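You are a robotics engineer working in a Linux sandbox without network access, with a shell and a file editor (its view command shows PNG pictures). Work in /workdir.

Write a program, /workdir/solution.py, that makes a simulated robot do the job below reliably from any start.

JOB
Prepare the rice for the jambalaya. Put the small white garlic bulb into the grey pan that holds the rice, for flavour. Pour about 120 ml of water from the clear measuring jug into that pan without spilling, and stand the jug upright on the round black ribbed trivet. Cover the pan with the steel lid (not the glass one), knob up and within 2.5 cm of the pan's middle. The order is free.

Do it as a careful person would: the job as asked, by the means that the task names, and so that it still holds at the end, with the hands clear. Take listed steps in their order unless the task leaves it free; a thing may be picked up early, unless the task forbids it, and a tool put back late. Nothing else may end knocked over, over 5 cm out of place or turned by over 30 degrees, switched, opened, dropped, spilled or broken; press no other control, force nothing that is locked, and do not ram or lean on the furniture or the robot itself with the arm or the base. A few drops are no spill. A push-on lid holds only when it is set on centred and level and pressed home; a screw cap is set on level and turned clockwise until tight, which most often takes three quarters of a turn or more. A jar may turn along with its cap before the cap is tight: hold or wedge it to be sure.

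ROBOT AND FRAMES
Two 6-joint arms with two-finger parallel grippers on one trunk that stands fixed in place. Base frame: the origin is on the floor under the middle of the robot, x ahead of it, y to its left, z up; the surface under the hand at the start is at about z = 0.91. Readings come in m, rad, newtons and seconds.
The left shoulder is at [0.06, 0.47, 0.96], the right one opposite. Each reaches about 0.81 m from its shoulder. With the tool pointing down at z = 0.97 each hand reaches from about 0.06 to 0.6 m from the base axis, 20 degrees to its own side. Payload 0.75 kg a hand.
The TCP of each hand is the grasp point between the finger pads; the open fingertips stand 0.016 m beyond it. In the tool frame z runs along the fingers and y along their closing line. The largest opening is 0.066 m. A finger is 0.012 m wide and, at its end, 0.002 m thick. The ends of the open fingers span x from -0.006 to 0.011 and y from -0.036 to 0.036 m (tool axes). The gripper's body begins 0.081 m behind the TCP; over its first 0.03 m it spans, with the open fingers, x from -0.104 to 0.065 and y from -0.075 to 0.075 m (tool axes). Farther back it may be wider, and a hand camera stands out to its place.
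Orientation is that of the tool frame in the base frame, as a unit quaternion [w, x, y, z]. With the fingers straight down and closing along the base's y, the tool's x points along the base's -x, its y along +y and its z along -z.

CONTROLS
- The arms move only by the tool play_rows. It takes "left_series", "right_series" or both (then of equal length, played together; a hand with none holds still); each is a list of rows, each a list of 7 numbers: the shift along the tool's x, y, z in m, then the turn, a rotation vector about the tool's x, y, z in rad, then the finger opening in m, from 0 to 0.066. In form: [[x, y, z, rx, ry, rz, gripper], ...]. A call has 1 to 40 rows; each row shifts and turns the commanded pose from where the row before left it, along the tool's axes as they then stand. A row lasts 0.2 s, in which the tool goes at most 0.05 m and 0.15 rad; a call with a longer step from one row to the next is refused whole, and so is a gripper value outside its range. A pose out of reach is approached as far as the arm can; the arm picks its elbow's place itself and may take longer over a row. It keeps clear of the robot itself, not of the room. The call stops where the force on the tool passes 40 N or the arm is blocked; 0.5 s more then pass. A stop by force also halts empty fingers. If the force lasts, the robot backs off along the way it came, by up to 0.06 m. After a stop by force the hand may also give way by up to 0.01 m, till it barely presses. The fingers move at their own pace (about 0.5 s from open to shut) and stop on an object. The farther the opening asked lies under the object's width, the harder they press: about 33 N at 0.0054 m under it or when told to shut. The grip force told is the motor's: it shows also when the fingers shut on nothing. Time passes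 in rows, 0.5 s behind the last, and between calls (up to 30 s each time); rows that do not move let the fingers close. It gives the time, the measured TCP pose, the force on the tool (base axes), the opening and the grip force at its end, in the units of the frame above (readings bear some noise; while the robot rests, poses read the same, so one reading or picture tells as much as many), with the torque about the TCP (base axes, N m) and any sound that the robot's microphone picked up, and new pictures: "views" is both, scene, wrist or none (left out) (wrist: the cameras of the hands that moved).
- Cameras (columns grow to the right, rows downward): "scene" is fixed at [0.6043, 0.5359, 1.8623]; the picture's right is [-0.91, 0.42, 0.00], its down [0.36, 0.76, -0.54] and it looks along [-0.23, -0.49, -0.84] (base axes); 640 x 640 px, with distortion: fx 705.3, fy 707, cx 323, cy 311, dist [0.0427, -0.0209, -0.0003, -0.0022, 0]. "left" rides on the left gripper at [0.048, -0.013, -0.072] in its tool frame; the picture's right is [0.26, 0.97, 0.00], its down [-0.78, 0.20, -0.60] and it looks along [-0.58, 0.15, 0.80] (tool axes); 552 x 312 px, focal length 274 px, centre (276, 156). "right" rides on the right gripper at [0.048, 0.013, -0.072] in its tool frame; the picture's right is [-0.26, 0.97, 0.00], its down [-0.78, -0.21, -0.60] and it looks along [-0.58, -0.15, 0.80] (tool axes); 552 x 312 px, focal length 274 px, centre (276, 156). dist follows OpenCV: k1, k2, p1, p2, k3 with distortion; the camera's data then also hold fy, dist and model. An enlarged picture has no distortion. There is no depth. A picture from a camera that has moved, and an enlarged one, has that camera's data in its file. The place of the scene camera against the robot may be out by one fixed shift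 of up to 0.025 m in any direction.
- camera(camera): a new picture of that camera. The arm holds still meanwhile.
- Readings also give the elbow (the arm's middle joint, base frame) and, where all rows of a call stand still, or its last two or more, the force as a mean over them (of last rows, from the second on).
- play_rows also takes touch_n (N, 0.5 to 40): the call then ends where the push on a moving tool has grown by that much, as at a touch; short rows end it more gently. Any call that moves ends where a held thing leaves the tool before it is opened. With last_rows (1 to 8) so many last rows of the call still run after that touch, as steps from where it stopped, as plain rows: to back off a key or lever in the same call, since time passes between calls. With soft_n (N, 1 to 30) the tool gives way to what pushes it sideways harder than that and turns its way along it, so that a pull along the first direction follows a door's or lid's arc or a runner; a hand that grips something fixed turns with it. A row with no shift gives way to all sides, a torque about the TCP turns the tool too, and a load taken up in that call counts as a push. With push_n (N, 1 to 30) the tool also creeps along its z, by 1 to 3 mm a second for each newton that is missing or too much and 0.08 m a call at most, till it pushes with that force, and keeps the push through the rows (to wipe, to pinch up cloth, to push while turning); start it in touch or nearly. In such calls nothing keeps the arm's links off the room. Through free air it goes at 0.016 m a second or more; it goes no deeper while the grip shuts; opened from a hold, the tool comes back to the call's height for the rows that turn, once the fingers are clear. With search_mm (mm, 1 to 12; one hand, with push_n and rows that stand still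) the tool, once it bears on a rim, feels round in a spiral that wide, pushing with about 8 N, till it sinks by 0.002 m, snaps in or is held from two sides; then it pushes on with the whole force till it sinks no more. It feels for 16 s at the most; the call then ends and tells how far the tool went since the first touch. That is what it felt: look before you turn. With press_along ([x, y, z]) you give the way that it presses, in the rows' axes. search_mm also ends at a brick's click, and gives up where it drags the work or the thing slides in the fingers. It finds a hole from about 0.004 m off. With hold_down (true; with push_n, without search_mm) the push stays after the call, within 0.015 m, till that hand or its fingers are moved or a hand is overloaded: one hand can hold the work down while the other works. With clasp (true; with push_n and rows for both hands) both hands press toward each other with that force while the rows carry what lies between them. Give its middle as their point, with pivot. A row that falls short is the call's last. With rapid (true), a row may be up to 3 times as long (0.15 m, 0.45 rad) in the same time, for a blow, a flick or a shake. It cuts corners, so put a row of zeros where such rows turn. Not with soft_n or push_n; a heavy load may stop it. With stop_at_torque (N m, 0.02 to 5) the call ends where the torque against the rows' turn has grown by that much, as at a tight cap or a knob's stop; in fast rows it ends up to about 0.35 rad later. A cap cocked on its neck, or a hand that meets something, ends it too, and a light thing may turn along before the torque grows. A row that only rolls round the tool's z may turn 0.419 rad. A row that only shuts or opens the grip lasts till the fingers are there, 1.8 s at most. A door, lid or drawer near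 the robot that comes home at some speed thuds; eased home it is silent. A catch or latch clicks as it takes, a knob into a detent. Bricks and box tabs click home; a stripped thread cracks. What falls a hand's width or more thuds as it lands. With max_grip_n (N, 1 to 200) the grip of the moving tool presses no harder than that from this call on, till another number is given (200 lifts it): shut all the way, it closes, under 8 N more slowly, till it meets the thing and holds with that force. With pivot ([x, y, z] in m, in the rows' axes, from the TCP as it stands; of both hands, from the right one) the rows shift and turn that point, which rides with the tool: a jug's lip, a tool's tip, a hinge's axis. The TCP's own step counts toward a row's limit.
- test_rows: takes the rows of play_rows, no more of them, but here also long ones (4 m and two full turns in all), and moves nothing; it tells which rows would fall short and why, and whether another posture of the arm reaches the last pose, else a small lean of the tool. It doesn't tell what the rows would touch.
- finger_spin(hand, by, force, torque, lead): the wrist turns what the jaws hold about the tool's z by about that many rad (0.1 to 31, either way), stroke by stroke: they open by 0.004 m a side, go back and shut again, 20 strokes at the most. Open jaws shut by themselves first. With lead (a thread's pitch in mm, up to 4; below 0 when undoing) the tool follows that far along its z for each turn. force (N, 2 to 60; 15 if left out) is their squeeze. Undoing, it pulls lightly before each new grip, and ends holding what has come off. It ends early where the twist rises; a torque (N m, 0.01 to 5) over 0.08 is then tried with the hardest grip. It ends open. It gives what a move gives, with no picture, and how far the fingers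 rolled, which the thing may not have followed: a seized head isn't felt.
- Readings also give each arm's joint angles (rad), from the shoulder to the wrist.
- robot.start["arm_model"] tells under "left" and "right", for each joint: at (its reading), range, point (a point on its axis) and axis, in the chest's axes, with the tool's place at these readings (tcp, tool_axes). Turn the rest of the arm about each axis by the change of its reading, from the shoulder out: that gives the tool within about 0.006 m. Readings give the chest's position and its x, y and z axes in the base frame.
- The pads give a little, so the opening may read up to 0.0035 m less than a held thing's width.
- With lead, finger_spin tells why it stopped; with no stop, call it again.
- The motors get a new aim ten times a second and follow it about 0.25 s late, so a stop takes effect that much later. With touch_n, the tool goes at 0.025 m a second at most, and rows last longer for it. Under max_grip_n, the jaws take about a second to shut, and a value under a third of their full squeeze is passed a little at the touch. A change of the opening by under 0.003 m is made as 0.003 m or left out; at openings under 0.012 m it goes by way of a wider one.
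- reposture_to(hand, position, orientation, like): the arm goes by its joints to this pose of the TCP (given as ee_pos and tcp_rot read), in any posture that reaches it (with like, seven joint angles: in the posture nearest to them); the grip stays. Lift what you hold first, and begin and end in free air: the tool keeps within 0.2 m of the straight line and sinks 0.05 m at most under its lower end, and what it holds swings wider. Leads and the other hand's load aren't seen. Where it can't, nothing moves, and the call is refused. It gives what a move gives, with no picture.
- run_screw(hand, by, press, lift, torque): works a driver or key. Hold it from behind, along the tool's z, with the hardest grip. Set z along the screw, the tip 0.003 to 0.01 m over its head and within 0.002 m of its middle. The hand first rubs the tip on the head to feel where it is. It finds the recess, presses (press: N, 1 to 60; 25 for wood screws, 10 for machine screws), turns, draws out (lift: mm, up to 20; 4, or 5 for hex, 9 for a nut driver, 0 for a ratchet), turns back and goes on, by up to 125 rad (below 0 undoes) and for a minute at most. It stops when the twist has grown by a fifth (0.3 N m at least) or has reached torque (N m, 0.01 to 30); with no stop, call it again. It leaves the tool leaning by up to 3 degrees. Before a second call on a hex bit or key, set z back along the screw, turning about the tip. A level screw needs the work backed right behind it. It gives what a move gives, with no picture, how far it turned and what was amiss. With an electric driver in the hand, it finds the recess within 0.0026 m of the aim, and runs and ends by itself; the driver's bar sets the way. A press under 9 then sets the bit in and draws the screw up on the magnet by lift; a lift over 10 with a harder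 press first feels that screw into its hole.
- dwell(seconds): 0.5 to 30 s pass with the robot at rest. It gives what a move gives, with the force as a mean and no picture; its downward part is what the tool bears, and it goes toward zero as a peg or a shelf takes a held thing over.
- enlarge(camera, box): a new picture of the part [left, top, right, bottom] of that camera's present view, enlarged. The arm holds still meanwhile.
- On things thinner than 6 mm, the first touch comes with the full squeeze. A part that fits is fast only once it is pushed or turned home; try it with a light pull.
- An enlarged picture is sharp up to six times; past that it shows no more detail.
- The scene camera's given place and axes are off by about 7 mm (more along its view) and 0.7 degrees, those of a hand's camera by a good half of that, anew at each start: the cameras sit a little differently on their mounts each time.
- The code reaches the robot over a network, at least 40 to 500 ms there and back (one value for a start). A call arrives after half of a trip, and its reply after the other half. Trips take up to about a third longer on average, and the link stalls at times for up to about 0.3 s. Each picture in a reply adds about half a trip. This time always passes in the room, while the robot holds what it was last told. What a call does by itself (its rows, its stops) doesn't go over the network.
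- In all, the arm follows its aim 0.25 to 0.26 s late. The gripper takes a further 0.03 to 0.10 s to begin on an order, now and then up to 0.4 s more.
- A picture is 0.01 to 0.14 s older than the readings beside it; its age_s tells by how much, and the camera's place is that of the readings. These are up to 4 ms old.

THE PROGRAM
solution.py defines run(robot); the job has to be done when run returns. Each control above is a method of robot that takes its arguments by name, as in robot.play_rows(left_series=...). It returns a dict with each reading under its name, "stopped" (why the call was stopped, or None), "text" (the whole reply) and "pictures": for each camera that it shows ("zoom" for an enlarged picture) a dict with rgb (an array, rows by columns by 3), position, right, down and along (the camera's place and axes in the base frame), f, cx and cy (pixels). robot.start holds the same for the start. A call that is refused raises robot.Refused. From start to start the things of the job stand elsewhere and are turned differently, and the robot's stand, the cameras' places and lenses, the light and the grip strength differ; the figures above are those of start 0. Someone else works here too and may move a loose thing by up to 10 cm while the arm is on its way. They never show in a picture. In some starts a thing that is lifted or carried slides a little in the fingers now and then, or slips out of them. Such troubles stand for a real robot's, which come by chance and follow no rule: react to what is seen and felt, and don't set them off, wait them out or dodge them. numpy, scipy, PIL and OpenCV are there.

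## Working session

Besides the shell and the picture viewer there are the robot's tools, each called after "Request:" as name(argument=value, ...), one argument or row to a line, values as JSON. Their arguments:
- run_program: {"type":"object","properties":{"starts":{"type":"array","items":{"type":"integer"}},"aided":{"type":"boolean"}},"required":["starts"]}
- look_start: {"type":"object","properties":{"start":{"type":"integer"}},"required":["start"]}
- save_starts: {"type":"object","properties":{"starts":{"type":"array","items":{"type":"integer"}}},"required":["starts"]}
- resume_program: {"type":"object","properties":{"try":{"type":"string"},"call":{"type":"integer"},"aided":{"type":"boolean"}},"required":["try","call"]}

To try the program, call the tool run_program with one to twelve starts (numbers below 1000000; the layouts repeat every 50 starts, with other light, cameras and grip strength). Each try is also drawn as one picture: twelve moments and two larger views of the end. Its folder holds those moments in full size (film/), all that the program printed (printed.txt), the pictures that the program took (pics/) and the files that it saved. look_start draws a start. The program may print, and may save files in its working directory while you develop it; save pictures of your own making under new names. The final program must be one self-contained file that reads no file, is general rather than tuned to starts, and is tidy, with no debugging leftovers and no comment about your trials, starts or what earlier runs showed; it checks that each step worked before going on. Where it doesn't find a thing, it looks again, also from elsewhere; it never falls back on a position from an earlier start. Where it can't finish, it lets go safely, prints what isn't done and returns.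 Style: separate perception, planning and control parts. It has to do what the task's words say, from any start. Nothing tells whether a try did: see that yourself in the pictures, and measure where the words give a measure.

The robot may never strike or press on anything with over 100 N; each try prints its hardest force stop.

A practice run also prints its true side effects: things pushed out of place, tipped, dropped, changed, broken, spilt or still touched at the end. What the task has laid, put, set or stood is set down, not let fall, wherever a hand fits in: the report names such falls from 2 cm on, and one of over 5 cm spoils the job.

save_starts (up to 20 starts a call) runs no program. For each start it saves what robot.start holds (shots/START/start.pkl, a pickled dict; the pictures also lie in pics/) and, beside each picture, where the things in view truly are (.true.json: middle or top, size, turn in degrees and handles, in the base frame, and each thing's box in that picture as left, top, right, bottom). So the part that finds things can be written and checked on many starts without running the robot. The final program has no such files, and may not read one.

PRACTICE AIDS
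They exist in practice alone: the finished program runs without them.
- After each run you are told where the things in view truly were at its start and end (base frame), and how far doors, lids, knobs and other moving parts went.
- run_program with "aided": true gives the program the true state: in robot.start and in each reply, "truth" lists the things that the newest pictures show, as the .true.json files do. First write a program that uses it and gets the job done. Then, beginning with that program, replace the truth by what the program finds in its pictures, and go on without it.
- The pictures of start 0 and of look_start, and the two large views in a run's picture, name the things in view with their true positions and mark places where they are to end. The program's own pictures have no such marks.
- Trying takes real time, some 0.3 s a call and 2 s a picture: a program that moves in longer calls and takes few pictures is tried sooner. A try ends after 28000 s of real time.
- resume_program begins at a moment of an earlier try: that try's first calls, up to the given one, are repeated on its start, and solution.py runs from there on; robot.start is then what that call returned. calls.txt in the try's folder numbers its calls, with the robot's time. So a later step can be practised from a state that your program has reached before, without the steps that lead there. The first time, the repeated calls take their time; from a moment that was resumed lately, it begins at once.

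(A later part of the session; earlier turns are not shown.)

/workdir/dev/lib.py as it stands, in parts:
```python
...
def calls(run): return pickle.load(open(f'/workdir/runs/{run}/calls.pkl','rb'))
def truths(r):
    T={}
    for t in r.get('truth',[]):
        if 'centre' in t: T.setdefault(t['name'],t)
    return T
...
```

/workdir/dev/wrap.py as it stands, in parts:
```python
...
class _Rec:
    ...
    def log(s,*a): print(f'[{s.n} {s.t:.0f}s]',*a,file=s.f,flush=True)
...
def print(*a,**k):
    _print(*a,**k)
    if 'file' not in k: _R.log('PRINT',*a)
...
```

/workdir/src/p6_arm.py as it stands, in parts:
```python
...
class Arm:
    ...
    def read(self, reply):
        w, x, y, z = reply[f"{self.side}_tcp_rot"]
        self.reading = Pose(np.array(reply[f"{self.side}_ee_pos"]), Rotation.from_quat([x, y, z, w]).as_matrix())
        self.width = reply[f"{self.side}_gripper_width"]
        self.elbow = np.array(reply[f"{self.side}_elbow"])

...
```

```bash
cd /workdir; cat src/p1_engine.py src/p2_shapes.py
```

```text
# ======================================================================================
# Perception: pictures and outline fitting
# ======================================================================================

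GROUP = 4  # neighbouring outline points that are judged together


class View:
    """One picture, with the camera that took it."""

    def __init__(self, picture, camera=None):
        self.rgb = picture["rgb"].astype(np.float32)
        self.height, self.width = self.rgb.shape[:2]
        self.camera = camera or self.reported_camera(picture)
        self.focal = np.array([picture["f"], picture.get("fy", picture["f"])])
        self.centre = np.array([picture["cx"], picture["cy"]]) - 0.5
        self.distortion = picture.get("dist")
        self.usable = np.zeros((self.height, self.width), np.float32)
        self.usable[3:-3, 3:-3] = 1
        grey = self.rgb.mean(axis=2)
        red, green, blue = np.moveaxis(self.rgb, 2, 0)
        self.layers = {"light": np.log(grey + 25),
                       "teal": (0.75 * green + 0.25 * blue - red) / (grey + 40),
                       "warm": (red - blue) / (grey + 40)}
        self.slopes = {}

    @staticmethod
    def reported_camera(picture):
        axes = np.column_stack([picture["right"], picture["down"], picture["along"]])
        return Pose(np.array(picture["position"], float), Rotation.from_matrix(axes).as_matrix())

    def project(self, points):
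        local = (points - self.camera.at) @ self.camera.axes
        flat = local[..., :2] / np.maximum(local[..., 2:], 1e-3)
        if self.distortion is not None:
            k1, k2, p1, p2, k3 = self.distortion
            x, y = np.moveaxis(np.clip(flat, -1.2, 1.2), -1, 0)
            r2 = x * x + y * y
            gain = r2 * (k1 + r2 * (k2 + r2 * k3))
            flat = flat + np.stack([x * gain + 2 * p1 * x * y + p2 * (r2 + 2 * x * x),
                                    y * gain + 2 * p2 * x * y + p1 * (r2 + 2 * y * y)], axis=-1)
        return flat * self.focal + self.centre

    def place_of(self, pixel, height):
        """Where the ray through a pixel passes a height."""
        ray = self.camera.axes @ [*((pixel - self.centre) / self.focal), 1.0]
        return self.camera.at + ray * (height - self.camera.at[2]) / min(ray[2], -1e-3)

    def pixels_per_metre(self, point):
        return self.focal[0] / max((point - self.camera.at) @ self.camera.axes[:, 2], 0.02)

    @staticmethod
    def sample(image, pixels):
        rows = pixels.reshape(-1, pixels.shape[-2], 2).astype(np.float32)
        parts = [cv2.remap(image, rows[i:i + 30000], None, cv2.INTER_LINEAR) for i in range(0, len(rows), 30000)]
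        return np.concatenate(parts).reshape(pixels.shape[:-1] + image.shape[2:])

    def shows(self, pixels):
        return self.sample(self.usable, pixels) > 0.99

    def frames(self, points, margin):
        """Which points lie in the picture or within a margin around it."""
        pixels, size = self.project(points), np.array([self.width, self.height])
        return (np.abs(pixels - size / 2) < size / 2 + margin).all(axis=-1)

    def hide(self, points):
        """Ignore the part of the picture that a convex body covers."""
        ahead = points[(points - self.camera.at) @ self.camera.axes[:, 2] > 0.01]
        if len(ahead) > 2:
            hull = cv2.convexHull(np.clip(self.project(ahead), -5000, 5000).round().astype(np.int32))
            cv2.fillConvexPoly(self.usable, hull, 0)
            cv2.polylines(self.usable, [hull], True, 0, 7)

    def slope(self, layer, blur, pixels, normals):
        """First and second derivative of a layer across an outline, in units of the blur."""
        if (layer, blur) not in self.slopes:
            smooth = cv2.GaussianBlur(self.layers[layer], (0, 0), blur)
            dy, dx = np.gradient(smooth)
            xx = cv2.Sobel(smooth, -1, 2, 0, ksize=1)
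            yy = cv2.Sobel(smooth, -1, 0, 2, ksize=1)
            self.slopes[layer, blur] = (np.dstack([dx, dy]) * (2.5 * blur),
                                        np.dstack([xx, np.gradient(dx, axis=0), yy]) * (2.5 * blur ** 2))
        first, second = (self.sample(image, pixels) for image in self.slopes[layer, blur])
        nx, ny = normals[..., 0], normals[..., 1]
        return (first[..., 0] * nx + first[..., 1] * ny,
                second[..., 0] * nx * nx + 2 * second[..., 1] * nx * ny + second[..., 2] * ny * ny)

    def contrast(self, kind, blur, pixels, normals, pool=lambda values: values):
        """How well the picture shows an edge of this kind; 1 is just distinct."""
        step, bend = map(pool, self.slope("light", blur, pixels, normals))
        if kind == "dark inside":
            return np.maximum(step, 0) / 0.2
        if kind == "finger":
            return np.maximum(step, -0.7 * step) / 0.11
        if kind == "step":
            return np.abs(step) / 0.06
        if kind == "glint":
            return np.maximum(-bend, 0) / 0.03
        if kind == "glass":
            return np.hypot(step, bend) / 0.03
        if kind == "water":
            fading = -pool(self.slope("teal", blur, pixels, normals)[0])
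            return np.maximum(fading / 0.02 + np.minimum(np.abs(step), 0.15) / 0.15, 0)
        fading = -pool(self.slope("warm", blur, pixels, normals)[0])
        return np.maximum(fading / 0.03 + np.minimum(np.abs(step), 0.3) / 0.2, 0)


def clarity(contrast):
    return contrast ** 2 / (1 + contrast ** 2)


def outward(pixels):
    """Normals of a pictured curve; they point out of a circle that runs anticlockwise seen from above."""
    tangent = np.gradient(pixels, axis=-2)
    tangent /= np.linalg.norm(tangent, axis=-1, keepdims=True) + 1e-9
    return np.stack([-tangent[..., 1], tangent[..., 0]], axis=-1)


def match(view, curves, blur, shifts, rotations=np.eye(3), stride=GROUP):
    """Mean clarity of an outline, given as (kind, points) pairs, in each of many places."""
    total, shown, count = 0, 0, 0
    for kind, points in curves:
        pixels = view.project(points[::stride] @ np.swapaxes(rotations, -1, -2) + shifts[:, None])
        visible = view.shows(pixels)
        total = total + (clarity(view.contrast(kind, blur, pixels, outward(pixels))) * visible).sum(axis=1)
        shown = shown + visible.sum(axis=1)
        count += pixels.shape[1]
    return total / np.maximum(shown, 0.6 * count)


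def peaks(places, scores, apart, count):
    """The best places that lie apart from each other."""
    scores, found = scores.copy(), []
    for _ in range(min(count, len(scores))):
        best = np.argmax(scores)
        if scores[best] > 0:
            found.append(places[best])
        scores[np.linalg.norm(places - places[best], axis=1) < apart] = 0
    return found


def nearest_edges(view, kind, pixels, normals, reach, blur):
    """For each group of outline points: how far across it the best edge lies, and its clarity."""
    across = np.arange(-np.ceil(2 * reach + 1), np.ceil(2 * reach + 1) + 0.1, 0.5 * blur)
    probes = pixels[:, None] + normals[:, None] * across[:, None]

    def pool(values):
        return values.reshape(-1, GROUP, len(across)).mean(axis=1)

    contrast = view.contrast(kind, blur, probes, normals[:, None], pool)
    visible = pool(view.shows(probes)) == 1
    left, middle, right = contrast[:, :-2], contrast[:, 1:-1], contrast[:, 2:]
    summit = (middle > left) & (middle >= right) & visible[:, 1:-1]
    merit = summit * middle / (2 + middle) * np.exp(-0.5 * (across[1:-1] / reach) ** 2)
    chosen = np.arange(len(merit)), merit.argmax(axis=1)
    left, middle, right = left[chosen], middle[chosen], right[chosen]
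    fine = np.clip(0.5 * (right - left) / np.maximum(2 * middle - left - right, 1e-9), -0.5, 0.5)
    in_sight = visible[:, len(across) // 2]
    return across[1:-1][chosen[1]] + fine * 0.5 * blur, clarity(middle) * summit[chosen] * in_sight, in_sight


@dataclass
class Sighting:
    pose: Pose
    support: float  # the share of the visible outline that lies on clear edges
    shown: float  # the share of the outline that is in the picture
    snugness: float  # like the support, but counting only edges that lie right on the outline

    @property
    def merit(self):
        return self.support * min(1.0, self.shown / 0.6)

    def beats(self, least):
        """Whether the support is enough; the less is shown, the more it takes."""
        return self.shown > 0.15 and self.support > least + 0.3 * max(0.6 - self.shown, 0)


def fit_outline(view, curves, pose, spread, reach, slack=1.0, pivot=None):
    """Shift and turn a rigid outline, given in its own frame, until it lies on edges of the picture.

    spread tells how far it is expected from pose (three shifts, three turns), reach how many
    pixels off it may begin, and slack how many it may stay off for want of a perfect model.
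    """
    points = np.concatenate([curve for _, curve in curves])
    ends = np.cumsum([len(curve) for _, curve in curves])[:-1]
    pivot = pose(points.mean(axis=0)) if pivot is None else pivot
    spread, offset = np.asarray(spread, float), np.zeros(6)

    def placed(offset):
        return pose.turned(turn(offset[3:] * spread[3:]), pivot).shifted(offset[:3] * spread[:3])

    for width in [*np.geomspace(max(reach, 1.5 * slack), 1.5 * slack, 6), 1.5 * slack]:
        pixels = view.project(placed(offset)(points))
        parts = np.split(pixels, ends)
        normals = [outward(part) for part in parts]
        edges = [nearest_edges(view, kind, part, normal, width, 2.0 if width > 4 else 1.0)
                 for (kind, _), part, normal in zip(curves, parts, normals)]
        gaps, weights, seen = (np.concatenate(part) for part in zip(*edges))
        moves = np.stack([view.project(placed(offset + 0.01 * axis)(points)) - pixels for axis in np.eye(6)])
        jacobian = (moves * np.concatenate(normals)).sum(axis=2).reshape(6, -1, GROUP).mean(axis=2).T / 0.01
        step, noise = np.zeros(6), 0.6 * width
        for _ in range(5):
            trust = weights / (1 + ((gaps - jacobian @ step) / noise) ** 2) ** 2 / noise ** 2
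            information = jacobian.T @ (jacobian * trust[:, None]) + np.eye(6)
            step = np.linalg.solve(information, jacobian.T @ (trust * gaps) - offset)
        offset += step
    shares, misfit = weights / max(seen.sum(), 1), np.abs(gaps) / slack
    return Sighting(placed(offset), shares @ (misfit < 1.5), seen.mean(), shares @ np.exp(-misfit ** 2))


# ======================================================================================
# Perception: the things of the job
# ======================================================================================
# Each outline is given in the thing's own frame (origin under its middle, z up) as seen
# from an eye in that frame. The jug's x points from its axis to its handle.

PAN_HEIGHT, PAN_MOUTH, PAN_FLANGE, PAN_FLOOR = 0.104, 0.0828, 0.0965, 0.007
LID_RADIUS, LID_EDGE, LID_DOME = 0.091, 0.0088, 0.025
KNOB_RADIUS, KNOB_UNDERSIDE, KNOB_TOP = 0.0186, 0.0452, 0.0525
KNOB_HEAD = [(0.009, 0.041), (0.018, 0.0445), (0.0186, 0.0464), (0.0186, 0.0519), (0.0168, 0.0537), (0.002, 0.0555)]
TRIVET_RADIUS, TRIVET_HEIGHT = 0.09, 0.018
GARLIC_RADIUS, GARLIC_WAIST = 0.0268, 0.018
JUG_HEIGHT, JUG_FLOOR = 0.1445, 0.002
JUG_LIP = np.array([-0.071, 0.0, JUG_HEIGHT])
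JUG_MARKS = np.array([JUG_FLOOR, 0.0186, 0.0348, 0.0506, 0.0656, 0.0798, 0.0938, 0.1073, 0.1203])
ML_PER_MARK = 125


def circle(radius, height, count=192, middle=np.pi, span=2 * np.pi):
    angles = middle + span * ((np.arange(count) + 0.5) / count - 0.5)
    return np.column_stack([radius * np.cos(angles), radius * np.sin(angles), np.full(count, height)])


def line(a, b, count):
    return np.linspace(np.asarray(a, float), np.asarray(b, float), count)


def flanks(kind, eye, heights, radii):
    """The two side edges of a body of revolution."""
    slope = np.gradient(radii, heights)
    half = np.arccos(np.clip((radii + slope * (eye[2] - heights)) / np.hypot(eye[0], eye[1]), -1, 1))
    edges = []
    for side in (1, -1):
        angles = bearing(eye) + side * half
        edges.append((kind, np.column_stack([radii * np.cos(angles), radii * np.sin(angles), heights])[::side]))
    return edges


def steepness(eye, height):
    return np.arctan2(eye[2] - height, np.hypot(eye[0], eye[1]))


def pan_outline(eye):
    curves = [("dark inside", circle(PAN_MOUTH, PAN_HEIGHT)), ("step", circle(PAN_FLANGE, PAN_HEIGHT, 128))]
    if steepness(eye, 0.03) < rad(62):
        curves.append(("step", circle(0.084, 0.0303, 48, bearing(eye), 1.8)))
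    return curves


def silhouette(points, eye, count):
    """The edge of a small convex body with these points on it, once round from its lowest place."""
    along = unit(points.mean(axis=0) - eye)
    right = unit(np.cross(along, UP + [1e-3, 0, 0]))
    local = (points - eye) @ np.column_stack([right, np.cross(right, along), along])
    flat = 1000 * local[:, :2] / local[:, 2:]
    hull = cv2.convexHull(flat.astype(np.float32), returnPoints=False).ravel()
    hull = np.roll(hull, -(np.arctan2(flat[hull, 0], -flat[hull, 1]) % (2 * np.pi)).argmin())
    lengths = np.linalg.norm(flat[hull] - flat[np.roll(hull, 1)], axis=1).cumsum()
    shares = (np.arange(count) + 0.5) / count * lengths[-1] + lengths[0] / 2
    return np.column_stack([np.interp(shares, lengths, each, period=lengths[-1]) for each in points[hull].T])


def knob_outline(eye):
    """The knob's head, without the part that lies on the stem and on its mirror image; from aside, the stem too."""
    head = silhouette(np.concatenate([circle(radius, height, 48) for radius, height in KNOB_HEAD]), eye, 104)
    curves = [("dark inside", head if steepness(eye, 0.04) > rad(68) else head[12:-12])]
    if steepness(eye, 0.04) < rad(42):
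        heights = np.linspace(0.027, 0.037 if steepness(eye, 0.04) < rad(20) else 0.032, 12)
        curves += flanks("dark inside", eye, heights, 0.0133 - 0.108 * heights)
    return curves


def lid_outline(eye):
    """From low down, the lid's dome hides its far edge."""
    ring, fall = circle(1.0, 0.0), (LID_DOME - LID_EDGE) / LID_RADIUS ** 2
    radii = np.minimum(ring @ eye + np.sqrt((ring @ eye) ** 2 + max(eye[2] - LID_DOME, 0.002) / fall), LID_RADIUS)
    return [("step", ring * radii[:, None] + UP * (LID_DOME - fall * radii[:, None] ** 2))] + knob_outline(eye)


def trivet_outline(eye):
    return [("dark inside", circle(TRIVET_RADIUS, 0.0155, 96, bearing(eye) + np.pi, np.pi)),
            ("dark inside", circle(TRIVET_RADIUS, 0.0114, 96, bearing(eye), np.pi))]


def garlic_outline(eye):
    """The edge of a squat ellipsoid, without the part where the stem sticks out."""
    size = np.array([GARLIC_RADIUS, GARLIC_RADIUS, GARLIC_WAIST + 0.001])
    sight = (eye - UP * GARLIC_WAIST) / size
    inset = 1 / max(np.linalg.norm(sight), 1.5)
    across = unit(np.cross(UP, sight + [1e-6, 0, 0]))
    axes = np.column_stack([across, np.cross(unit(sight), across), unit(sight)])
    span = 2 * np.pi - (0.9 if steepness(eye, GARLIC_WAIST) < rad(55) else 0)
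    ring = circle(np.sqrt(1 - inset ** 2), inset, 96, -np.pi / 2, span)
    return [("warm", ring @ axes.T * size + UP * GARLIC_WAIST)]


def handle_middle(height):
    return np.array([0.0928 + 0.04 * height, 0.0, height])


def jug_rim():
    rim = circle(1.0, JUG_HEIGHT, 224)
    rim[:, :2] *= (0.0592 + 0.0117 * np.exp(-(np.arctan2(rim[:, 1], -rim[:, 0]) / 0.3) ** 2))[:, None]
    return rim


def jug_body(eye):
    heights = np.linspace(0.012, 0.11, 48)
    return flanks("glass", eye, heights, 0.0508 + 0.0673 * heights) + [
        ("glass", circle(0.051, -0.0005, 48, bearing(eye), 2.0))]


def jug_handle(eye):
    across = np.cross(UP, unit((eye - handle_middle(0.08)) * [1, 1, 0]))
    size = np.array([0.0063, 0.0104, 0.0])
    edge = size ** 2 * across / np.linalg.norm(size * across)
    return [("glass", line(handle_middle(0.04), handle_middle(0.115), 40) + side * edge) for side in (1, -1)]


def jug_outline(eye):
    return [("glint", jug_rim())] + jug_body(eye) + jug_handle(eye)


def round_rim(_eye):
    return [("glint", circle(0.0592, JUG_HEIGHT))]


def jug_without_heading(eye):
    return round_rim(eye) + jug_body(eye)


def water_edge(levels, up):
    """Where water surfaces with this upward direction meet the jug's wall."""
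    ring, levels = circle(1.0, 0.0), np.asarray(levels)[..., None]
    dip = -(ring @ up) / up[2]
    radii = (0.0483 + 0.0673 * levels) / (1 - 0.0673 * dip)
    return ring * radii[..., None] + UP * (levels + radii * dip)[..., None]


def water_outline(eye, level, up):
    return [("water", water_edge(level, up)), ("glass", circle(0.0486, 0.0015, 48, bearing(eye), 2.0))]


def volume_at(level):
    return np.interp(level, JUG_MARKS, ML_PER_MARK * np.arange(len(JUG_MARKS)))


def level_of(volume):
    return np.interp(volume, ML_PER_MARK * np.arange(len(JUG_MARKS)), JUG_MARKS)


def finger_corners(opening, side, depth):
    """The four corners of a finger's section at this tool z."""
    back = 0.016 - depth
    inner, outer = side * (opening / 2 + 0.0004 + 0.1 * back), side * (opening / 2 + 0.0024 + 0.42 * back)
    near, far = 0.008 + 0.21 * back, -0.0016 - 0.35 * back
    return np.array([[near, outer, depth], [near, inner, depth], [far, inner, depth], [far, outer, depth]])


def finger_outline(opening):
    curves = []
    for side in (1, -1):
        tip, root = finger_corners(opening, side, 0.016), finger_corners(opening, side, -0.008)
        for a, b, count in [(root[0], tip[0], 48), (tip[1], tip[2], 16), (tip[2], root[2], 32)]:
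            curves.append(("dark inside", line(a, b, count + 4)[2:-2][::side]))
    return curves


def finger_silhouette(eye, opening):
    """The outline of both fingertips, seen from a place in the tool frame."""
    right = unit(np.cross([0.01, 0.0, 1.0], eye))
    picture_axes, curves = np.array([right, np.cross(unit(eye), right)]), []
    for side in (1, -1):
        corners = np.concatenate([finger_corners(opening, side, depth) for depth in (0.016, -0.03)])
        hull = cv2.convexHull((1000 * corners @ picture_axes.T).astype(np.float32), returnPoints=False).ravel()
        for a, b in zip(hull, np.roll(hull, -1)):
            if min(a, b) < 4 and np.linalg.norm(picture_axes @ (corners[a] - corners[b])) > 0.004:
                curves.append(("finger", line(corners[a], corners[b], 16 if max(a, b) < 4 else 40)))
    return curves


def hand_blocks(opening):
    """The convex parts of a hand in the tool frame, fingers last, each as the four corners of two opposite faces."""
    def bar(section, half_width):
        return np.array([[[x, y, z] for x, z in section] for y in (-half_width, half_width)])

    def box(low, high, front, back, half_width):
        return bar([(low, front), (high, front), (high, back), (low, back)], half_width)

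    blocks = [box(-0.022, 0.022, -0.081, -0.113, 0.075), box(0.03, 0.065, -0.075, -0.111, 0.03),
              box(-0.033, 0.033, -0.113, -0.23, 0.033), box(-0.072, -0.033, -0.115, -0.145, 0.015),
              bar([(-0.062, -0.112), (-0.102, -0.094), (-0.113, -0.118), (-0.072, -0.137)], 0.022)]
    for side in (1, -1):
        tip, knuckle = finger_corners(opening, side, 0.016), finger_corners(opening, side, -0.035)
        root = knuckle + [[0, 0, -0.046], [0, 0, -0.046], [-0.004, 0, -0.046], [-0.004, 0, -0.046]]
        blocks += [np.array([tip, knuckle]), np.array([knuckle, root])]
    return blocks
```

```bash
cd /workdir; cat src/p3_find.py; cat dev/nopour.py dev/few.py
```

```text
def colour_of(view, points):
    """Median colour of those points that the picture shows."""
    pixels = view.project(points)
    visible = view.shows(pixels)
    return np.median(view.sample(view.rgb, pixels)[visible], axis=0) + 1 if visible.sum() > 5 else None


def disc(radius, height):
    return np.concatenate([circle(radius * share, height, 24) for share in (0.35, 0.7, 1.0)])


def tint(view, inside, around):
    """Colour of some points as a multiple of the colour of their surroundings."""
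    inner, outer = colour_of(view, inside), colour_of(view, around)
    return np.ones(3) if inner is None or outer is None else inner / outer


def looks_like_pan(view, pose):
    return tint(view, pose(circle(0.075, PAN_HEIGHT)), pose(circle(0.09, PAN_HEIGHT))).mean() < 0.7


def looks_like_lid(view, pose):
    """It has a dark knob in its middle; under a glare, only the knob's edge is dark."""
    edge = [(kind, pose(points)) for kind, points in knob_outline(pose.inverse()(view.camera.at))]
    return (tint(view, pose(disc(0.015, KNOB_TOP - 0.003)), pose(circle(0.05, 0.02))).mean() < 0.8
            or match(view, edge, 1.5, np.zeros((1, 3)), stride=1)[0] > 0.4)


def looks_like_trivet(view, pose):
    return tint(view, pose(circle(0.086, 0.016)), pose(circle(0.115, 0.0))).mean() < 0.8


def looks_like_garlic(view, pose):
    """It is among the lightest things in the picture, and a little warmer in colour than the counter."""
    skin = pose(disc(0.016, 0.022))
    colour, (red, green, blue) = colour_of(view, skin), tint(view, skin, pose(circle(0.05, 0.0)))
    light = colour is not None and colour[1] > 0.5 * np.percentile(view.rgb[::8, ::8, 1], 85)
    return light and green > 0.6 and 1.02 < red / blue < 1.6 and red > 0.99 * green


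def garlic_shows_in(view, pan):
    """Whether a smooth, light patch that is redder than the grey rim lies within the pan's mouth."""
    rim = colour_of(view, pan(circle(0.09, PAN_HEIGHT)))
    if rim is None:
        return False
    mouth = np.zeros((view.height, view.width), np.uint8)
    cv2.fillConvexPoly(mouth, view.project(pan(circle(0.078, PAN_HEIGHT, 48))).round().astype(np.int32), 1)
    red, green, _ = np.moveaxis(cv2.GaussianBlur(view.rgb, (0, 0), 2) / rim, 2, 0)
    light = view.layers["light"]
    grain = cv2.GaussianBlur(np.abs(light - cv2.GaussianBlur(light, (0, 0), 2)), (0, 0), 2)
    patch = (mouth > 0) & (red > 1.04 * green) & (green > 0.5) & (grain < 0.06)
    return np.sqrt(patch.sum()) / view.pixels_per_metre(pan.at) > 0.014


@dataclass(frozen=True)
class Cylinder:
    x: float
    y: float
    radius: float
    top: float
    bottom: float = 0.0
    hollow: float = -1.0  # the inner radius of a tube


@dataclass(frozen=True, eq=False)
class Shape:
    name: str
    outline: callable
    slack: float  # by how much the real outline may differ from this one
    bulk: tuple  # cylinders that enclose it, the widest first
    least_support: float  # that it has in a close look, even when something hovers over it
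    colour_test: callable = None
    most_blur: float = 4.0  # in pixels, that its edges stand

    @property
    def radius(self):
        return self.bulk[0].radius

    @property
    def height(self):
        return max(part.top for part in self.bulk)

    @cached_property
    def hull(self):
        return np.concatenate([circle(part.radius, z, 8 + int(200 * part.radius)) + [part.x, part.y, 0]
                               for part in self.bulk
                               for z in np.linspace(part.bottom, part.top, 2 + int((part.top - part.bottom) / 0.02))])

    def curves(self, view, pose):
        return self.outline(pose.inverse()(view.camera.at))

    def plausible(self, view, pose):
        return self.colour_test is None or self.colour_test(view, pose)


JUG_BULK = (Cylinder(0, 0, 0.06, JUG_HEIGHT, 0.09), Cylinder(0, 0, 0.0555, 0.075),
            Cylinder(-0.058, 0, 0.013, JUG_HEIGHT, 0.135), Cylinder(0.094, 0, 0.011, 0.137, 0.03))
JUG = Shape("jug", jug_outline, 0.0003, JUG_BULK, 0.5)
JUG_BODY = Shape("jug", jug_without_heading, 0.0003, JUG_BULK, 0.5)
JUG_RIM = Shape("jug", round_rim, 0.0004, JUG_BULK, 0.5, most_blur=1.5)
PAN = Shape("pan", pan_outline, 0.0007,
            (Cylinder(0, 0, PAN_FLANGE, PAN_HEIGHT, hollow=PAN_MOUTH),), 0.42, looks_like_pan)
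LID = Shape("steel lid", lid_outline, 0.0005,
            (Cylinder(0, 0, LID_RADIUS, 0.012), Cylinder(0, 0, KNOB_RADIUS, 0.054)), 0.35, looks_like_lid)
TRIVET = Shape("trivet", trivet_outline, 0.0008,
               (Cylinder(0, 0, TRIVET_RADIUS, TRIVET_HEIGHT),), 0.28, looks_like_trivet)
GARLIC = Shape("garlic", garlic_outline, 0.0013,
               (Cylinder(0, 0, GARLIC_RADIUS, 0.03, 0.008), Cylinder(0, 0, 0.014, 0.051)), 0.45, looks_like_garlic)


def rough_scores(view, shape, pose, across, vertical):
    """Shifts of the pose within a flat box, spaced to suit the picture, and how well each fits."""
    middle = pose(UP * shape.height / 2)
    ray, distance = unit(middle - view.camera.at), np.linalg.norm(middle - view.camera.at)
    scale = view.focal[0] / distance
    blur = float(np.clip(round(shape.radius * scale / 20) / 2 + 0.5, 1.5, shape.most_blur))
    step = 1.5 * blur / scale
    side = unit(np.cross(ray, UP + [1e-3, 0, 0]))
    axes = np.array([side, np.cross(ray, side), ray])
    limits = np.array([across, across, vertical])
    steps = [step, step, min(step * distance / shape.radius, vertical / max(abs(ray[2]), 0.1))]
    ticks = [np.arange(-np.ceil(size / each), np.ceil(size / each) + 1) * each
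             for size, each in zip(np.abs(axes) @ limits, steps)]
    shifts = np.stack(np.meshgrid(*ticks), axis=-1).reshape(-1, 3) @ axes
    shifts = shifts[(np.abs(shifts) <= limits).all(axis=1)]
    shifts = shifts[view.frames(middle + shifts, shape.radius * scale)]
    if not len(shifts):
        return shifts, np.zeros(0)
    curves = [(kind, pose(points)) for kind, points in shape.curves(view, pose)]
    return shifts, match(view, curves, blur, shifts)


def likely_poses(view, shape, guesses, across, vertical, count):
    """The most promising poses in boxes around one or more guesses of the same orientation."""
    rough = [rough_scores(view, shape, guess, across, vertical) for guess in guesses]
    places = np.concatenate([guess.at + shifts for guess, (shifts, _) in zip(guesses, rough)])
    scores = np.concatenate([scores for _, scores in rough])
    return [Pose(at, guesses[0].axes) for at in peaks(places, scores, 0.4 * shape.radius, count)]


def polish(view, shape, pose, spread, reach):
    slack = max(1.0, shape.slack * view.pixels_per_metre(pose(UP * shape.height / 2)))
    return fit_outline(view, shape.curves(view, pose), pose, spread, reach, slack)


def refine(view, shape, pose, tilt, twist=1e-4, shift=(0.01, 0.01, 0.01)):
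    """Fit a thing that is nearly in place; tilt and twist tell how far its orientation may be off."""
    spread = [*shift, tilt, tilt, twist]
    reach = 3 + shape.radius * view.pixels_per_metre(pose(UP * shape.height / 2)) * (0.04 + 0.7 * tilt)
    return polish(view, shape, polish(view, shape, pose, spread, reach).pose, np.multiply(spread, 0.3), 2.5)


def best_of(sightings, least):
    best = max(sightings, key=lambda each: each.snugness * min(each.shown, 0.6), default=None)
    return best if best and best.beats(least) else None


def locate(view, shape, guess, across, vertical, tilt, least=0.45, swing=np.pi):
    """The best sighting of a thing in a box around a guess, or None; swing is how far a jug may be turned."""
    if shape is JUG:
        rim = locate(view, JUG_RIM, guess, across, vertical, tilt, 0.2)
        jug = rim and with_heading(view, rim.pose, swing, 0.2)
        return jug and best_of(snuggest_jug(view, jug.pose), least)
    leans = [np.zeros(3)]
    if tilt > 0.04:
        leans += [tilt * level_direction(angle) for angle in rad(np.arange(0, 360, 60))]
    guesses = [guess.turned(turn(lean), guess(UP * shape.height / 2)) for lean in leans]
    shift = np.minimum([across, across, vertical], 0.02) / 2
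    sightings = [refine(view, shape, pose, min(tilt, 0.04), shift=shift)
                 for each in guesses for pose in likely_poses(view, shape, [each], across, vertical, 2)]
    return best_of(sightings + [polish(view, shape, guess, [*shift, 0.02, 0.02, 1e-4], 4)], least)


def heading_score(view, jug):
    """How well spout and handle show; the handle counts less, as other edges of the glass look like it."""
    spout, handle = [("glint", jug_rim()[92:132])], jug_handle(jug.inverse()(view.camera.at))
    return sum(weight * match(view, curves, 1.5, jug.at[None], jug.axes, stride=2)[0]
               for weight, curves in [(0.6, spout), (0.4, handle)])


def with_heading(view, body, swing=np.pi, least=0.45):
    """The whole jug, given its round body: spout and handle are tried at every heading within a swing.

    A small swing means that the heading is roughly known, and then small turns are preferred.
    """
    def turned(angle):
        return body @ Pose(np.zeros(3), yawed(angle))

    def score(angle):
        return heading_score(view, turned(angle)) * np.exp(-2 * angle ** 2 * (swing < 1))

    angles = np.arange(-swing, swing, rad(2))
    rated = []
    for angle, in peaks(angles[:, None], np.array([score(angle) for angle in angles]) + 1e-6, 0.15, 4):
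        sighting = refine(view, JUG, turned(angle), 0.01, 0.04, [0.002] * 3)
        rated.append((score(angle) + sighting.snugness, sighting))
    best = max(rated, key=lambda each: each[0])[1]
    return best if best.beats(least) else None


def with_water(view, start):
    """The jug and its water fitted together."""
    pose = fit_outline(view, JUG.curves(view, start), start, [0.003] * 3 + [0.005, 0.005, 0.03], 4).pose
    eye, level = pose.inverse()(view.camera.at), level_of(water_in(view, pose, step=0.0004))
    curves = jug_outline(eye) + water_outline(eye, level, pose.axes.T @ UP)
    return fit_outline(view, curves, pose, [0.003] * 3 + [0.007, 0.007, 0.02], 3)


def snuggest_jug(view, jug):
    """Glass shows many edges side by side, so the fit is begun from several depths and leans."""
    sightings = []
    for depths, nods in [((-0.03, -0.015, 0, 0.015, 0.03), (-1.3, 0, 1.3)), ((-0.009, 0, 0.009), (-0.9, 0.9))]:
        top = jug(UP * JUG_HEIGHT)
        ray = unit(top - view.camera.at)
        sightings += [with_water(view, jug.turned(turn(nod * unit(np.cross(ray, UP))), top).shifted(depth * ray))
                      for depth in depths for nod in rad(nods)]
        jug = max(sightings, key=lambda each: each.snugness).pose
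    return sightings


def register(view, things, tcp, angle):
    """The motion that lays several things, all together, on the picture of a hand that may be turned by an angle."""
    curves = [(kind, pose(points)) for shape, pose in things.items() for kind, points in shape.curves(view, pose)]
    curves = [(kind, points) for kind, points in curves if view.frames(points, 0).mean() > 0.15]
    if not curves:
        return None
    ticks = np.linspace(-angle, angle, 2 * int(angle / rad(2)) * 2 + 1)
    swings = np.stack(np.meshgrid(ticks, ticks, ticks[::2]), axis=-1).reshape(-1, 3) @ view.camera.axes.T
    rotations = Rotation.from_rotvec(swings).as_matrix()
    scores = match(view, curves, 3.0, tcp - rotations @ tcp, rotations)
    sightings = []
    for swing in peaks(swings, scores, rad(3), 4):
        rough = Pose(tcp - turn(swing) @ tcp, turn(swing))
        first = fit_outline(view, curves, rough, [0.005] * 3 + [0.02] * 3, 9, 2.0, tcp)
        sightings.append(fit_outline(view, curves, first.pose, [0.002] * 3 + [0.007] * 3, 3, 1.5, tcp))
    best = best_of(sightings, 0.45)
    return best if best and best.shown > 0.25 else None


def water_in(view, jug, least=80, most=700, step=0.0001):
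    """The volume of water in a nearly upright jug."""
    levels = np.arange(level_of(least), level_of(most), step)
    pixels = view.project(jug(water_edge(levels, jug.axes.T @ UP)))
    visible = view.shows(pixels)
    edges = clarity(view.contrast("water", 1.5, pixels, outward(pixels)) / 2) * visible
    scores = edges.sum(axis=1) / np.maximum(visible.sum(axis=1), 0.5 * pixels.shape[1])
    return volume_at(levels[scores.argmax()])


def spice_jars(view):
    """The places of all round yellow patches the size of a jar's cap."""
    red, green, blue = np.moveaxis(cv2.GaussianBlur(view.rgb, (0, 0), 1.0), 2, 0)
    yellow = (green > 1.5 * blue + 15) & (green > 0.66 * red) & (green < 1.05 * red) & (view.usable > 0)
    _, _, stats, middles = cv2.connectedComponentsWithStats(yellow.astype(np.uint8))
    jars = []
    for (_, _, width, height, area), middle in zip(stats[1:], middles[1:]):
        place = view.place_of(middle, COUNTER + 0.098)
        if 0.02 < np.sqrt(area) / view.pixels_per_metre(place) < 0.055 and area > 0.4 * max(width, height) ** 2:
            jars.append(place)
    return jars


def sight_fingers(view, tool, opening, across):
    """The tool's pose by its fingertips, in a picture from afar.

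    That does not show their depth, so it is chosen to keep them near the expected place, above all its height.
    """
    curves = finger_silhouette(tool.inverse()(view.camera.at), opening)
    both_show = np.concatenate([view.shows(view.project(tool(points))) for _, points in curves]).mean() > 0.7
    spread = [0.004, 0.004, 1e-4] + [0.06 if both_show else 0.015] * 3
    ticks = np.arange(-across, across + 0.001, 0.002)
    shifts, sightings = np.stack(np.meshgrid(ticks, ticks, 0.0), axis=-1).reshape(-1, 3), []
    for swing in rad([-7, 0, 7] if both_show else [0]):
        guess = tool.turned(yawed(swing), tool.at)
        scores = match(view, [(kind, guess(points)) for kind, points in curves], 3.0, shifts)
        for start in map(guess.shifted, peaks(shifts, scores, 0.005, 3)):
            sightings.append(fit_outline(view, curves, start, spread, 7, 1.5, start.at))
    best = best_of(sightings, 0.45)
    if not best:
        return None
    ray, weights = best.pose.at - view.camera.at, np.array([1, 1, 3.5])
    return best.pose.shifted(ray * ((weights * ray) @ (tool.at - best.pose.at)) / ((weights * ray) @ ray))


def camera_mount(picture, tool, opening):
    """The hand camera's pose in the tool frame, corrected by where it shows the fingers."""
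    reported = tool.inverse() @ View.reported_camera(picture)
    view, curves = View(picture, reported), finger_outline(opening)
    shifts = np.mgrid[-12:13:1.5, -12:13:1.5, -8:9:4].reshape(3, -1).T / 1000
    rough = Pose(shifts[match(view, curves, 2.0, shifts).argmax()], np.eye(3))
    fingers = fit_outline(view, curves, rough, [0.005] * 3 + [0.007] * 3, 6)
    return fingers.pose.inverse() @ reported if fingers.support > 0.5 else reported
WATER_WANTED=0
ATTEMPTS=2
ATTEMPTS=3
```

```bash
cd /workdir; grep -n "LID_EDGE" src/*.py; grep -h "confirm steel lid" runs/023_*/log.txt runs/021_*/log.txt | grep -v "t0$" | cut -c1-150 | head -30; for d in runs/023_*; do grep "confirm steel lid" $d/log.txt | tail -1 | cut -c1-150;  grep "drift pan" $d/log.txt | tail -1 | sed 's/.*true/      pan true/'; done
```

```text
src/p2_shapes.py:10:LID_RADIUS, LID_EDGE, LID_DOME = 0.091, 0.0088, 0.025
src/p2_shapes.py:77:    ring, fall = circle(1.0, 0.0), (LID_DOME - LID_EDGE) / LID_RADIUS ** 2
src/p4_world.py:19:        return self[PAN].at + UP * (PAN_HEIGHT - LID_EDGE)
[167 459s] confirm steel lid sup 0.93/0.83/1.00 shift [0, 1, 6] turn [2.  0.3 0. ] tilt 2.0 true [22, -22, 4] t2
[139 304s] confirm steel lid sup 0.86/0.75/1.00 shift [0, 3, 11] turn [-1.   2.1  0. ] tilt 2.3 true [8, -14, 9] t2
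[143 322s] confirm steel lid sup 0.86/0.81/1.00 shift [1, -2, 12] turn [-2.9 -1.  -0. ] tilt 3.1 true [-22, 28, 9] t3
[170 354s] confirm steel lid sup 0.88/0.78/1.00 shift [3, -1, 6] turn [ 0.5 -2.   0. ] tilt 2.0 true [-12, -4, 4] t2
[144 352s] confirm steel lid sup 0.92/0.83/1.00 shift [-2, 1, 6] turn [ 1.2  1.6 -0. ] tilt 2.0 true [11, -15, 4] t2
[145 338s] confirm steel lid sup 0.88/0.82/1.00 shift [3, 1, 11] turn [ 3.  -0.7  0. ] tilt 3.1 true [4, 19, 10] t3
[146 338s] confirm steel lid sup 0.88/0.82/1.00 shift [3, -14, 11] turn [ 3.  -0.7  0. ] tilt 3.1 true [4, 19, 10] t3
[150 349s] confirm steel lid sup 0.87/0.82/1.00 shift [3, -15, 11] turn [ 3.  -0.7  0. ] tilt 3.1 true [4, 19, 10] t3
[153 352s] confirm steel lid sup 0.87/0.82/1.00 shift [3, -15, 11] turn [ 3.  -0.7  0. ] tilt 3.1 true [4, 19, 10] t3
[156 356s] confirm steel lid sup 0.88/0.82/1.00 shift [3, -15, 11] turn [ 3.  -0.7  0. ] tilt 3.1 true [4, 19, 10] t3
[185 484s] confirm steel lid sup 0.90/0.83/1.00 shift [1, 0, 12] turn [ 3.  -0.1  0. ] tilt 3.0 true [-5, -13, 9] t3
[160 493s] confirm steel lid sup 0.86/0.78/1.00 shift [0, 0, 8] turn [-0.5  2.2  0. ] tilt 2.2 true [2, -15, 6] t2
[142 360s] confirm steel lid sup 0.86/0.81/1.00 shift [2, 1, 6] turn [ 2.5 -1.6  0. ] tilt 3.0 true [12, 28, 3] t2
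[154 421s] confirm steel lid sup 0.84/0.75/1.00 shift [1, -2, 6] turn [-2.   0.9 -0. ] tilt 2.2 true [-9, -25, 3] t2
[175 503s] confirm steel lid sup 0.88/0.82/1.00 shift [3, -1, 8] turn [-2.1 -2.3 -0. ] tilt 3.1 true [0, -18, 8] t3
[146 372s] confirm steel lid sup 0.85/0.77/1.00 shift [2, 0, 9] turn [2.6 0.7 0. ] tilt 2.7 true [13, -6, 6] t2
[172 479s] confirm steel lid sup 0.87/0.80/1.00 shift [4, -4, 7] turn [-2.2 -1.8 -0. ] tilt 2.8 true [-4, -20, 5] t2
[144 328s] confirm steel lid sup 0.83/0.77/1.00 shift [0, -1, 2] turn [-0.2 -0.4 -0. ] tilt 0.5 true [-6, -27, -1] t0
      pan true [-6, -29, -1] t0
[167 459s] confirm steel lid sup 0.93/0.83/1.00 shift [0, 1, 6] turn [2.  0.3 0. ] tilt 2.0 true [22, -22, 4] t2
      pan true [21, -21, -3] t0
[139 304s] confirm steel lid sup 0.86/0.75/1.00 shift [0, 3, 11] turn [-1.   2.1  0. ] tilt 2.3 true [8, -14, 9] t2
      pan true [6, -18, 0] t0
[143 322s] confirm steel lid sup 0.86/0.81/1.00 shift [1, -2, 12] turn [-2.9 -1.  -0. ] tilt 3.1 true [-22, 28, 9] t3
      pan true [-22, 26, 0] t0
[141 354s] confirm steel lid sup 0.92/0.83/1.00 shift [1, -1, 3] turn [-0.   0.2 -0. ] tilt 0.2 true [-16, -20, 0] t0
      pan true [-19, -21, -2] t0
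[170 354s] confirm steel lid sup 0.88/0.78/1.00 shift [3, -1, 6] turn [ 0.5 -2.   0. ] tilt 2.0 true [-12, -4, 4] t2
      pan true [-13, -3, -2] t0
[144 352s] confirm steel lid sup 0.92/0.83/1.00 shift [-2, 1, 6] turn [ 1.2  1.6 -0. ] tilt 2.0 true [11, -15, 4] t2
      pan true [11, -13, -3] t0
[155 344s] confirm steel lid sup 0.79/0.70/1.00 shift [3, 2, 5] turn [ 0.1 -0.1  0. ] tilt 0.1 true [-10, -5, 2] t0
      pan true [-14, -7, -4] t0
[140 275s] confirm steel lid sup 0.89/0.80/1.00 shift [0, 1, 2] turn [-0.3 -0.3  0. ] tilt 0.4 true [31, 7, -1] t0
      pan true [31, 9, -4] t0
[156 356s] confirm steel lid sup 0.88/0.82/1.00 shift [3, -15, 11] turn [ 3.  -0.7  0. ] tilt 3.1 true [4, 19, 10] t3
      pan true [3, 22, 0] t0
[146 322s] confirm steel lid sup 0.82/0.73/1.00 shift [2, 1, 3] turn [-0.2  0.1  0. ] tilt 0.2 true [-10, -9, 1] t0
      pan true [-13, -12, -4] t0
[144 311s] confirm steel lid sup 0.86/0.76/1.00 shift [2, -2, 4] turn [ 0.1  0.1 -0. ] tilt 0.1 true [21, 1, 1] t0
      pan true [18, 3, -2] t0
```

```bash
cd /workdir; cat > dev/lidseat.py <<'EOF'
exec(open('/workdir/dev/lib.py').read())
import re,os
for d in sorted(glob.glob('/workdir/runs/0*_start*')):
    run=os.path.basename(d)
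    if not any(run.startswith(a) for a in sys.argv[1:]): continue
    L=open(d+'/log.txt').read()
    n=re.findall(r'\[(\d+) \d+s\] plan the place for the steel lid',L)
    if not n: continue
    st,cs,_=calls(run); o=[]; last=None
    for c in cs:
        if c[0]<=int(n[0])+1: continue
        T=truths(c[3])
        if 'steel lid' in T and 'rice pan' in T:
            l,p=T['steel lid'],T['rice pan']; v=np.round((np.array(l['centre'])-p['centre'])*1000).astype(int)
            s=f"({v[0]},{v[1]},{v[2]-73})t{l['tilt']}"+('o' if c[3].get('left_gripper_width',0)>0.05 else '')
            if s!=last: o.append(s)
            last=s
    print(run,' '.join(o))
EOF
python3 dev/lidseat.py 023 021
```

```text
021_start103 (2,6,40)t1 (0,7,32)t1 (1,8,12)t0 (0,5,5)t3 (0,5,5)t3o (0,5,5)t3
021_start120 (-1,-4,30)t1 (0,-1,42)t2 (-2,-2,34)t1 (-2,-2,35)t1 (-2,-2,20)t0 (-2,-1,4)t2 (-2,0,4)t2o (-2,0,4)t2
021_start122 (-3,-3,40)t0 (-5,-1,28)t2 (1,0,41)t1 (0,1,39)t0 (0,1,13)t0 (1,0,0)t0 (1,0,0)t0o (1,0,0)t0
021_start123 (1,0,39)t1 (0,-1,19)t1 (0,-3,0)t0 (0,-2,0)t0 (0,-2,0)t0o (0,-2,0)t0
021_start124 (-3,1,39)t2 (-1,0,34)t0 (0,2,37)t1 (0,1,15)t1 (0,-1,0)t0 (0,-1,0)t0o (0,-1,0)t0
021_start125 (-1,4,31)t1 (1,2,37)t1 (0,1,17)t0 (1,0,0)t0 (2,-1,0)t0 (2,-1,0)t0o (1,-1,0)t0o (1,-1,0)t0
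021_start128 (0,-3,34)t1 (-3,2,36)t1 (1,1,41)t1 (1,2,36)t1 (1,3,14)t1 (1,2,4)t2 (1,2,4)t2o (1,2,4)t2
021_start129 (-6,3,26)t5 (-1,3,36)t2 (0,2,40)t1 (0,2,41)t1 (0,-4,37)t1 (-1,-3,12)t0 (0,-2,3)t2 (0,-2,3)t2o (0,-2,3)t2
021_start131 (-2,-6,33)t0 (2,-5,13)t0 (3,-3,4)t3 (3,-3,5)t3 (3,-3,5)t3o (3,-3,5)t3
021_start132 (-2,-6,43)t1 (-3,4,37)t1 (-1,4,12)t1 (-1,3,4)t2 (0,3,4)t2 (-1,3,4)t2o (-1,3,4)t2
021_start133 (-4,2,37)t5 (0,1,38)t1 (-1,3,17)t0 (0,0,0)t0 (1,0,0)t0 (1,0,0)t0o (1,0,0)t0
021_start134 (2,-13,37)t2 (2,-3,32)t1 (3,-3,12)t1 (2,-3,4)t2 (2,-3,4)t3 (2,-3,4)t2o (2,-3,4)t2
023_start135 (0,2,37)t0 (0,1,19)t1 (-1,0,0)t0 (0,-2,0)t0 (0,-2,0)t0o (0,-2,0)t0
023_start136 (-5,0,36)t0 (-2,0,36)t0 (-1,0,36)t0 (-1,2,10)t1 (0,2,4)t2 (0,2,4)t2o (0,2,4)t2
023_start137 (-7,6,32)t3 (-2,-3,34)t0 (-3,-3,9)t1 (-4,-1,5)t1 (-3,-1,4)t2o (-3,-1,4)t2
023_start138 (-6,2,35)t0 (-2,-4,28)t1 (-1,-5,30)t1 (1,-4,10)t0 (2,-6,4)t3 (2,-6,4)t3o (2,-6,4)t3
023_start139 (-4,-7,36)t0 (-4,-8,36)t0 (-6,0,32)t1 (-1,1,39)t0 (-1,2,14)t1 (-1,-1,0)t0 (-1,-2,0)t0 (-1,-2,0)t0o (-1,-2,0)t0
023_start140 (-1,7,34)t2 (-1,2,35)t1 (2,1,18)t1 (3,0,4)t2 (3,-1,4)t2o (3,-1,4)t2
023_start141 (4,5,35)t0 (0,2,35)t0 (-2,0,14)t1 (-2,2,4)t2 (-2,2,4)t2o (-2,2,4)t2
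023_start142 (1,-8,34)t3 (0,3,34)t0 (0,1,37)t0 (0,1,16)t0 (1,1,0)t0 (1,1,0)t0o (1,1,0)t0
023_start143 (0,6,26)t8 (2,6,36)t1 (-1,4,37)t0 (1,1,10)t0 (1,1,0)t0 (1,1,0)t0o (1,1,0)t0
023_start145 (1,-1,32)t1 (-2,6,30)t0 (-1,5,33)t1 (1,7,12)t0 (2,6,5)t3 (2,6,5)t3o (2,6,5)t3 (2,6,5)t3o (2,6,5)t3 (2,6,5)t3o (2,6,5)t3 (2,6,5)t3o (2,6,5)t3 (2,6,5)t3o (2,6,5)t3 (2,6,5)t3o
023_start146 (-3,-5,30)t1 (-3,-5,36)t0 (-2,-2,42)t0 (0,-1,36)t0 (0,0,15)t1 (0,-1,0)t0 (1,-1,1)t0 (1,-1,0)t0o (1,-1,0)t0
023_start147 (-4,-3,36)t1 (0,-1,41)t1 (-1,2,35)t0 (0,2,33)t1 (-1,0,35)t1 (-1,1,13)t0 (-1,0,0)t0 (-1,0,0)t0o (-1,0,0)t0
```

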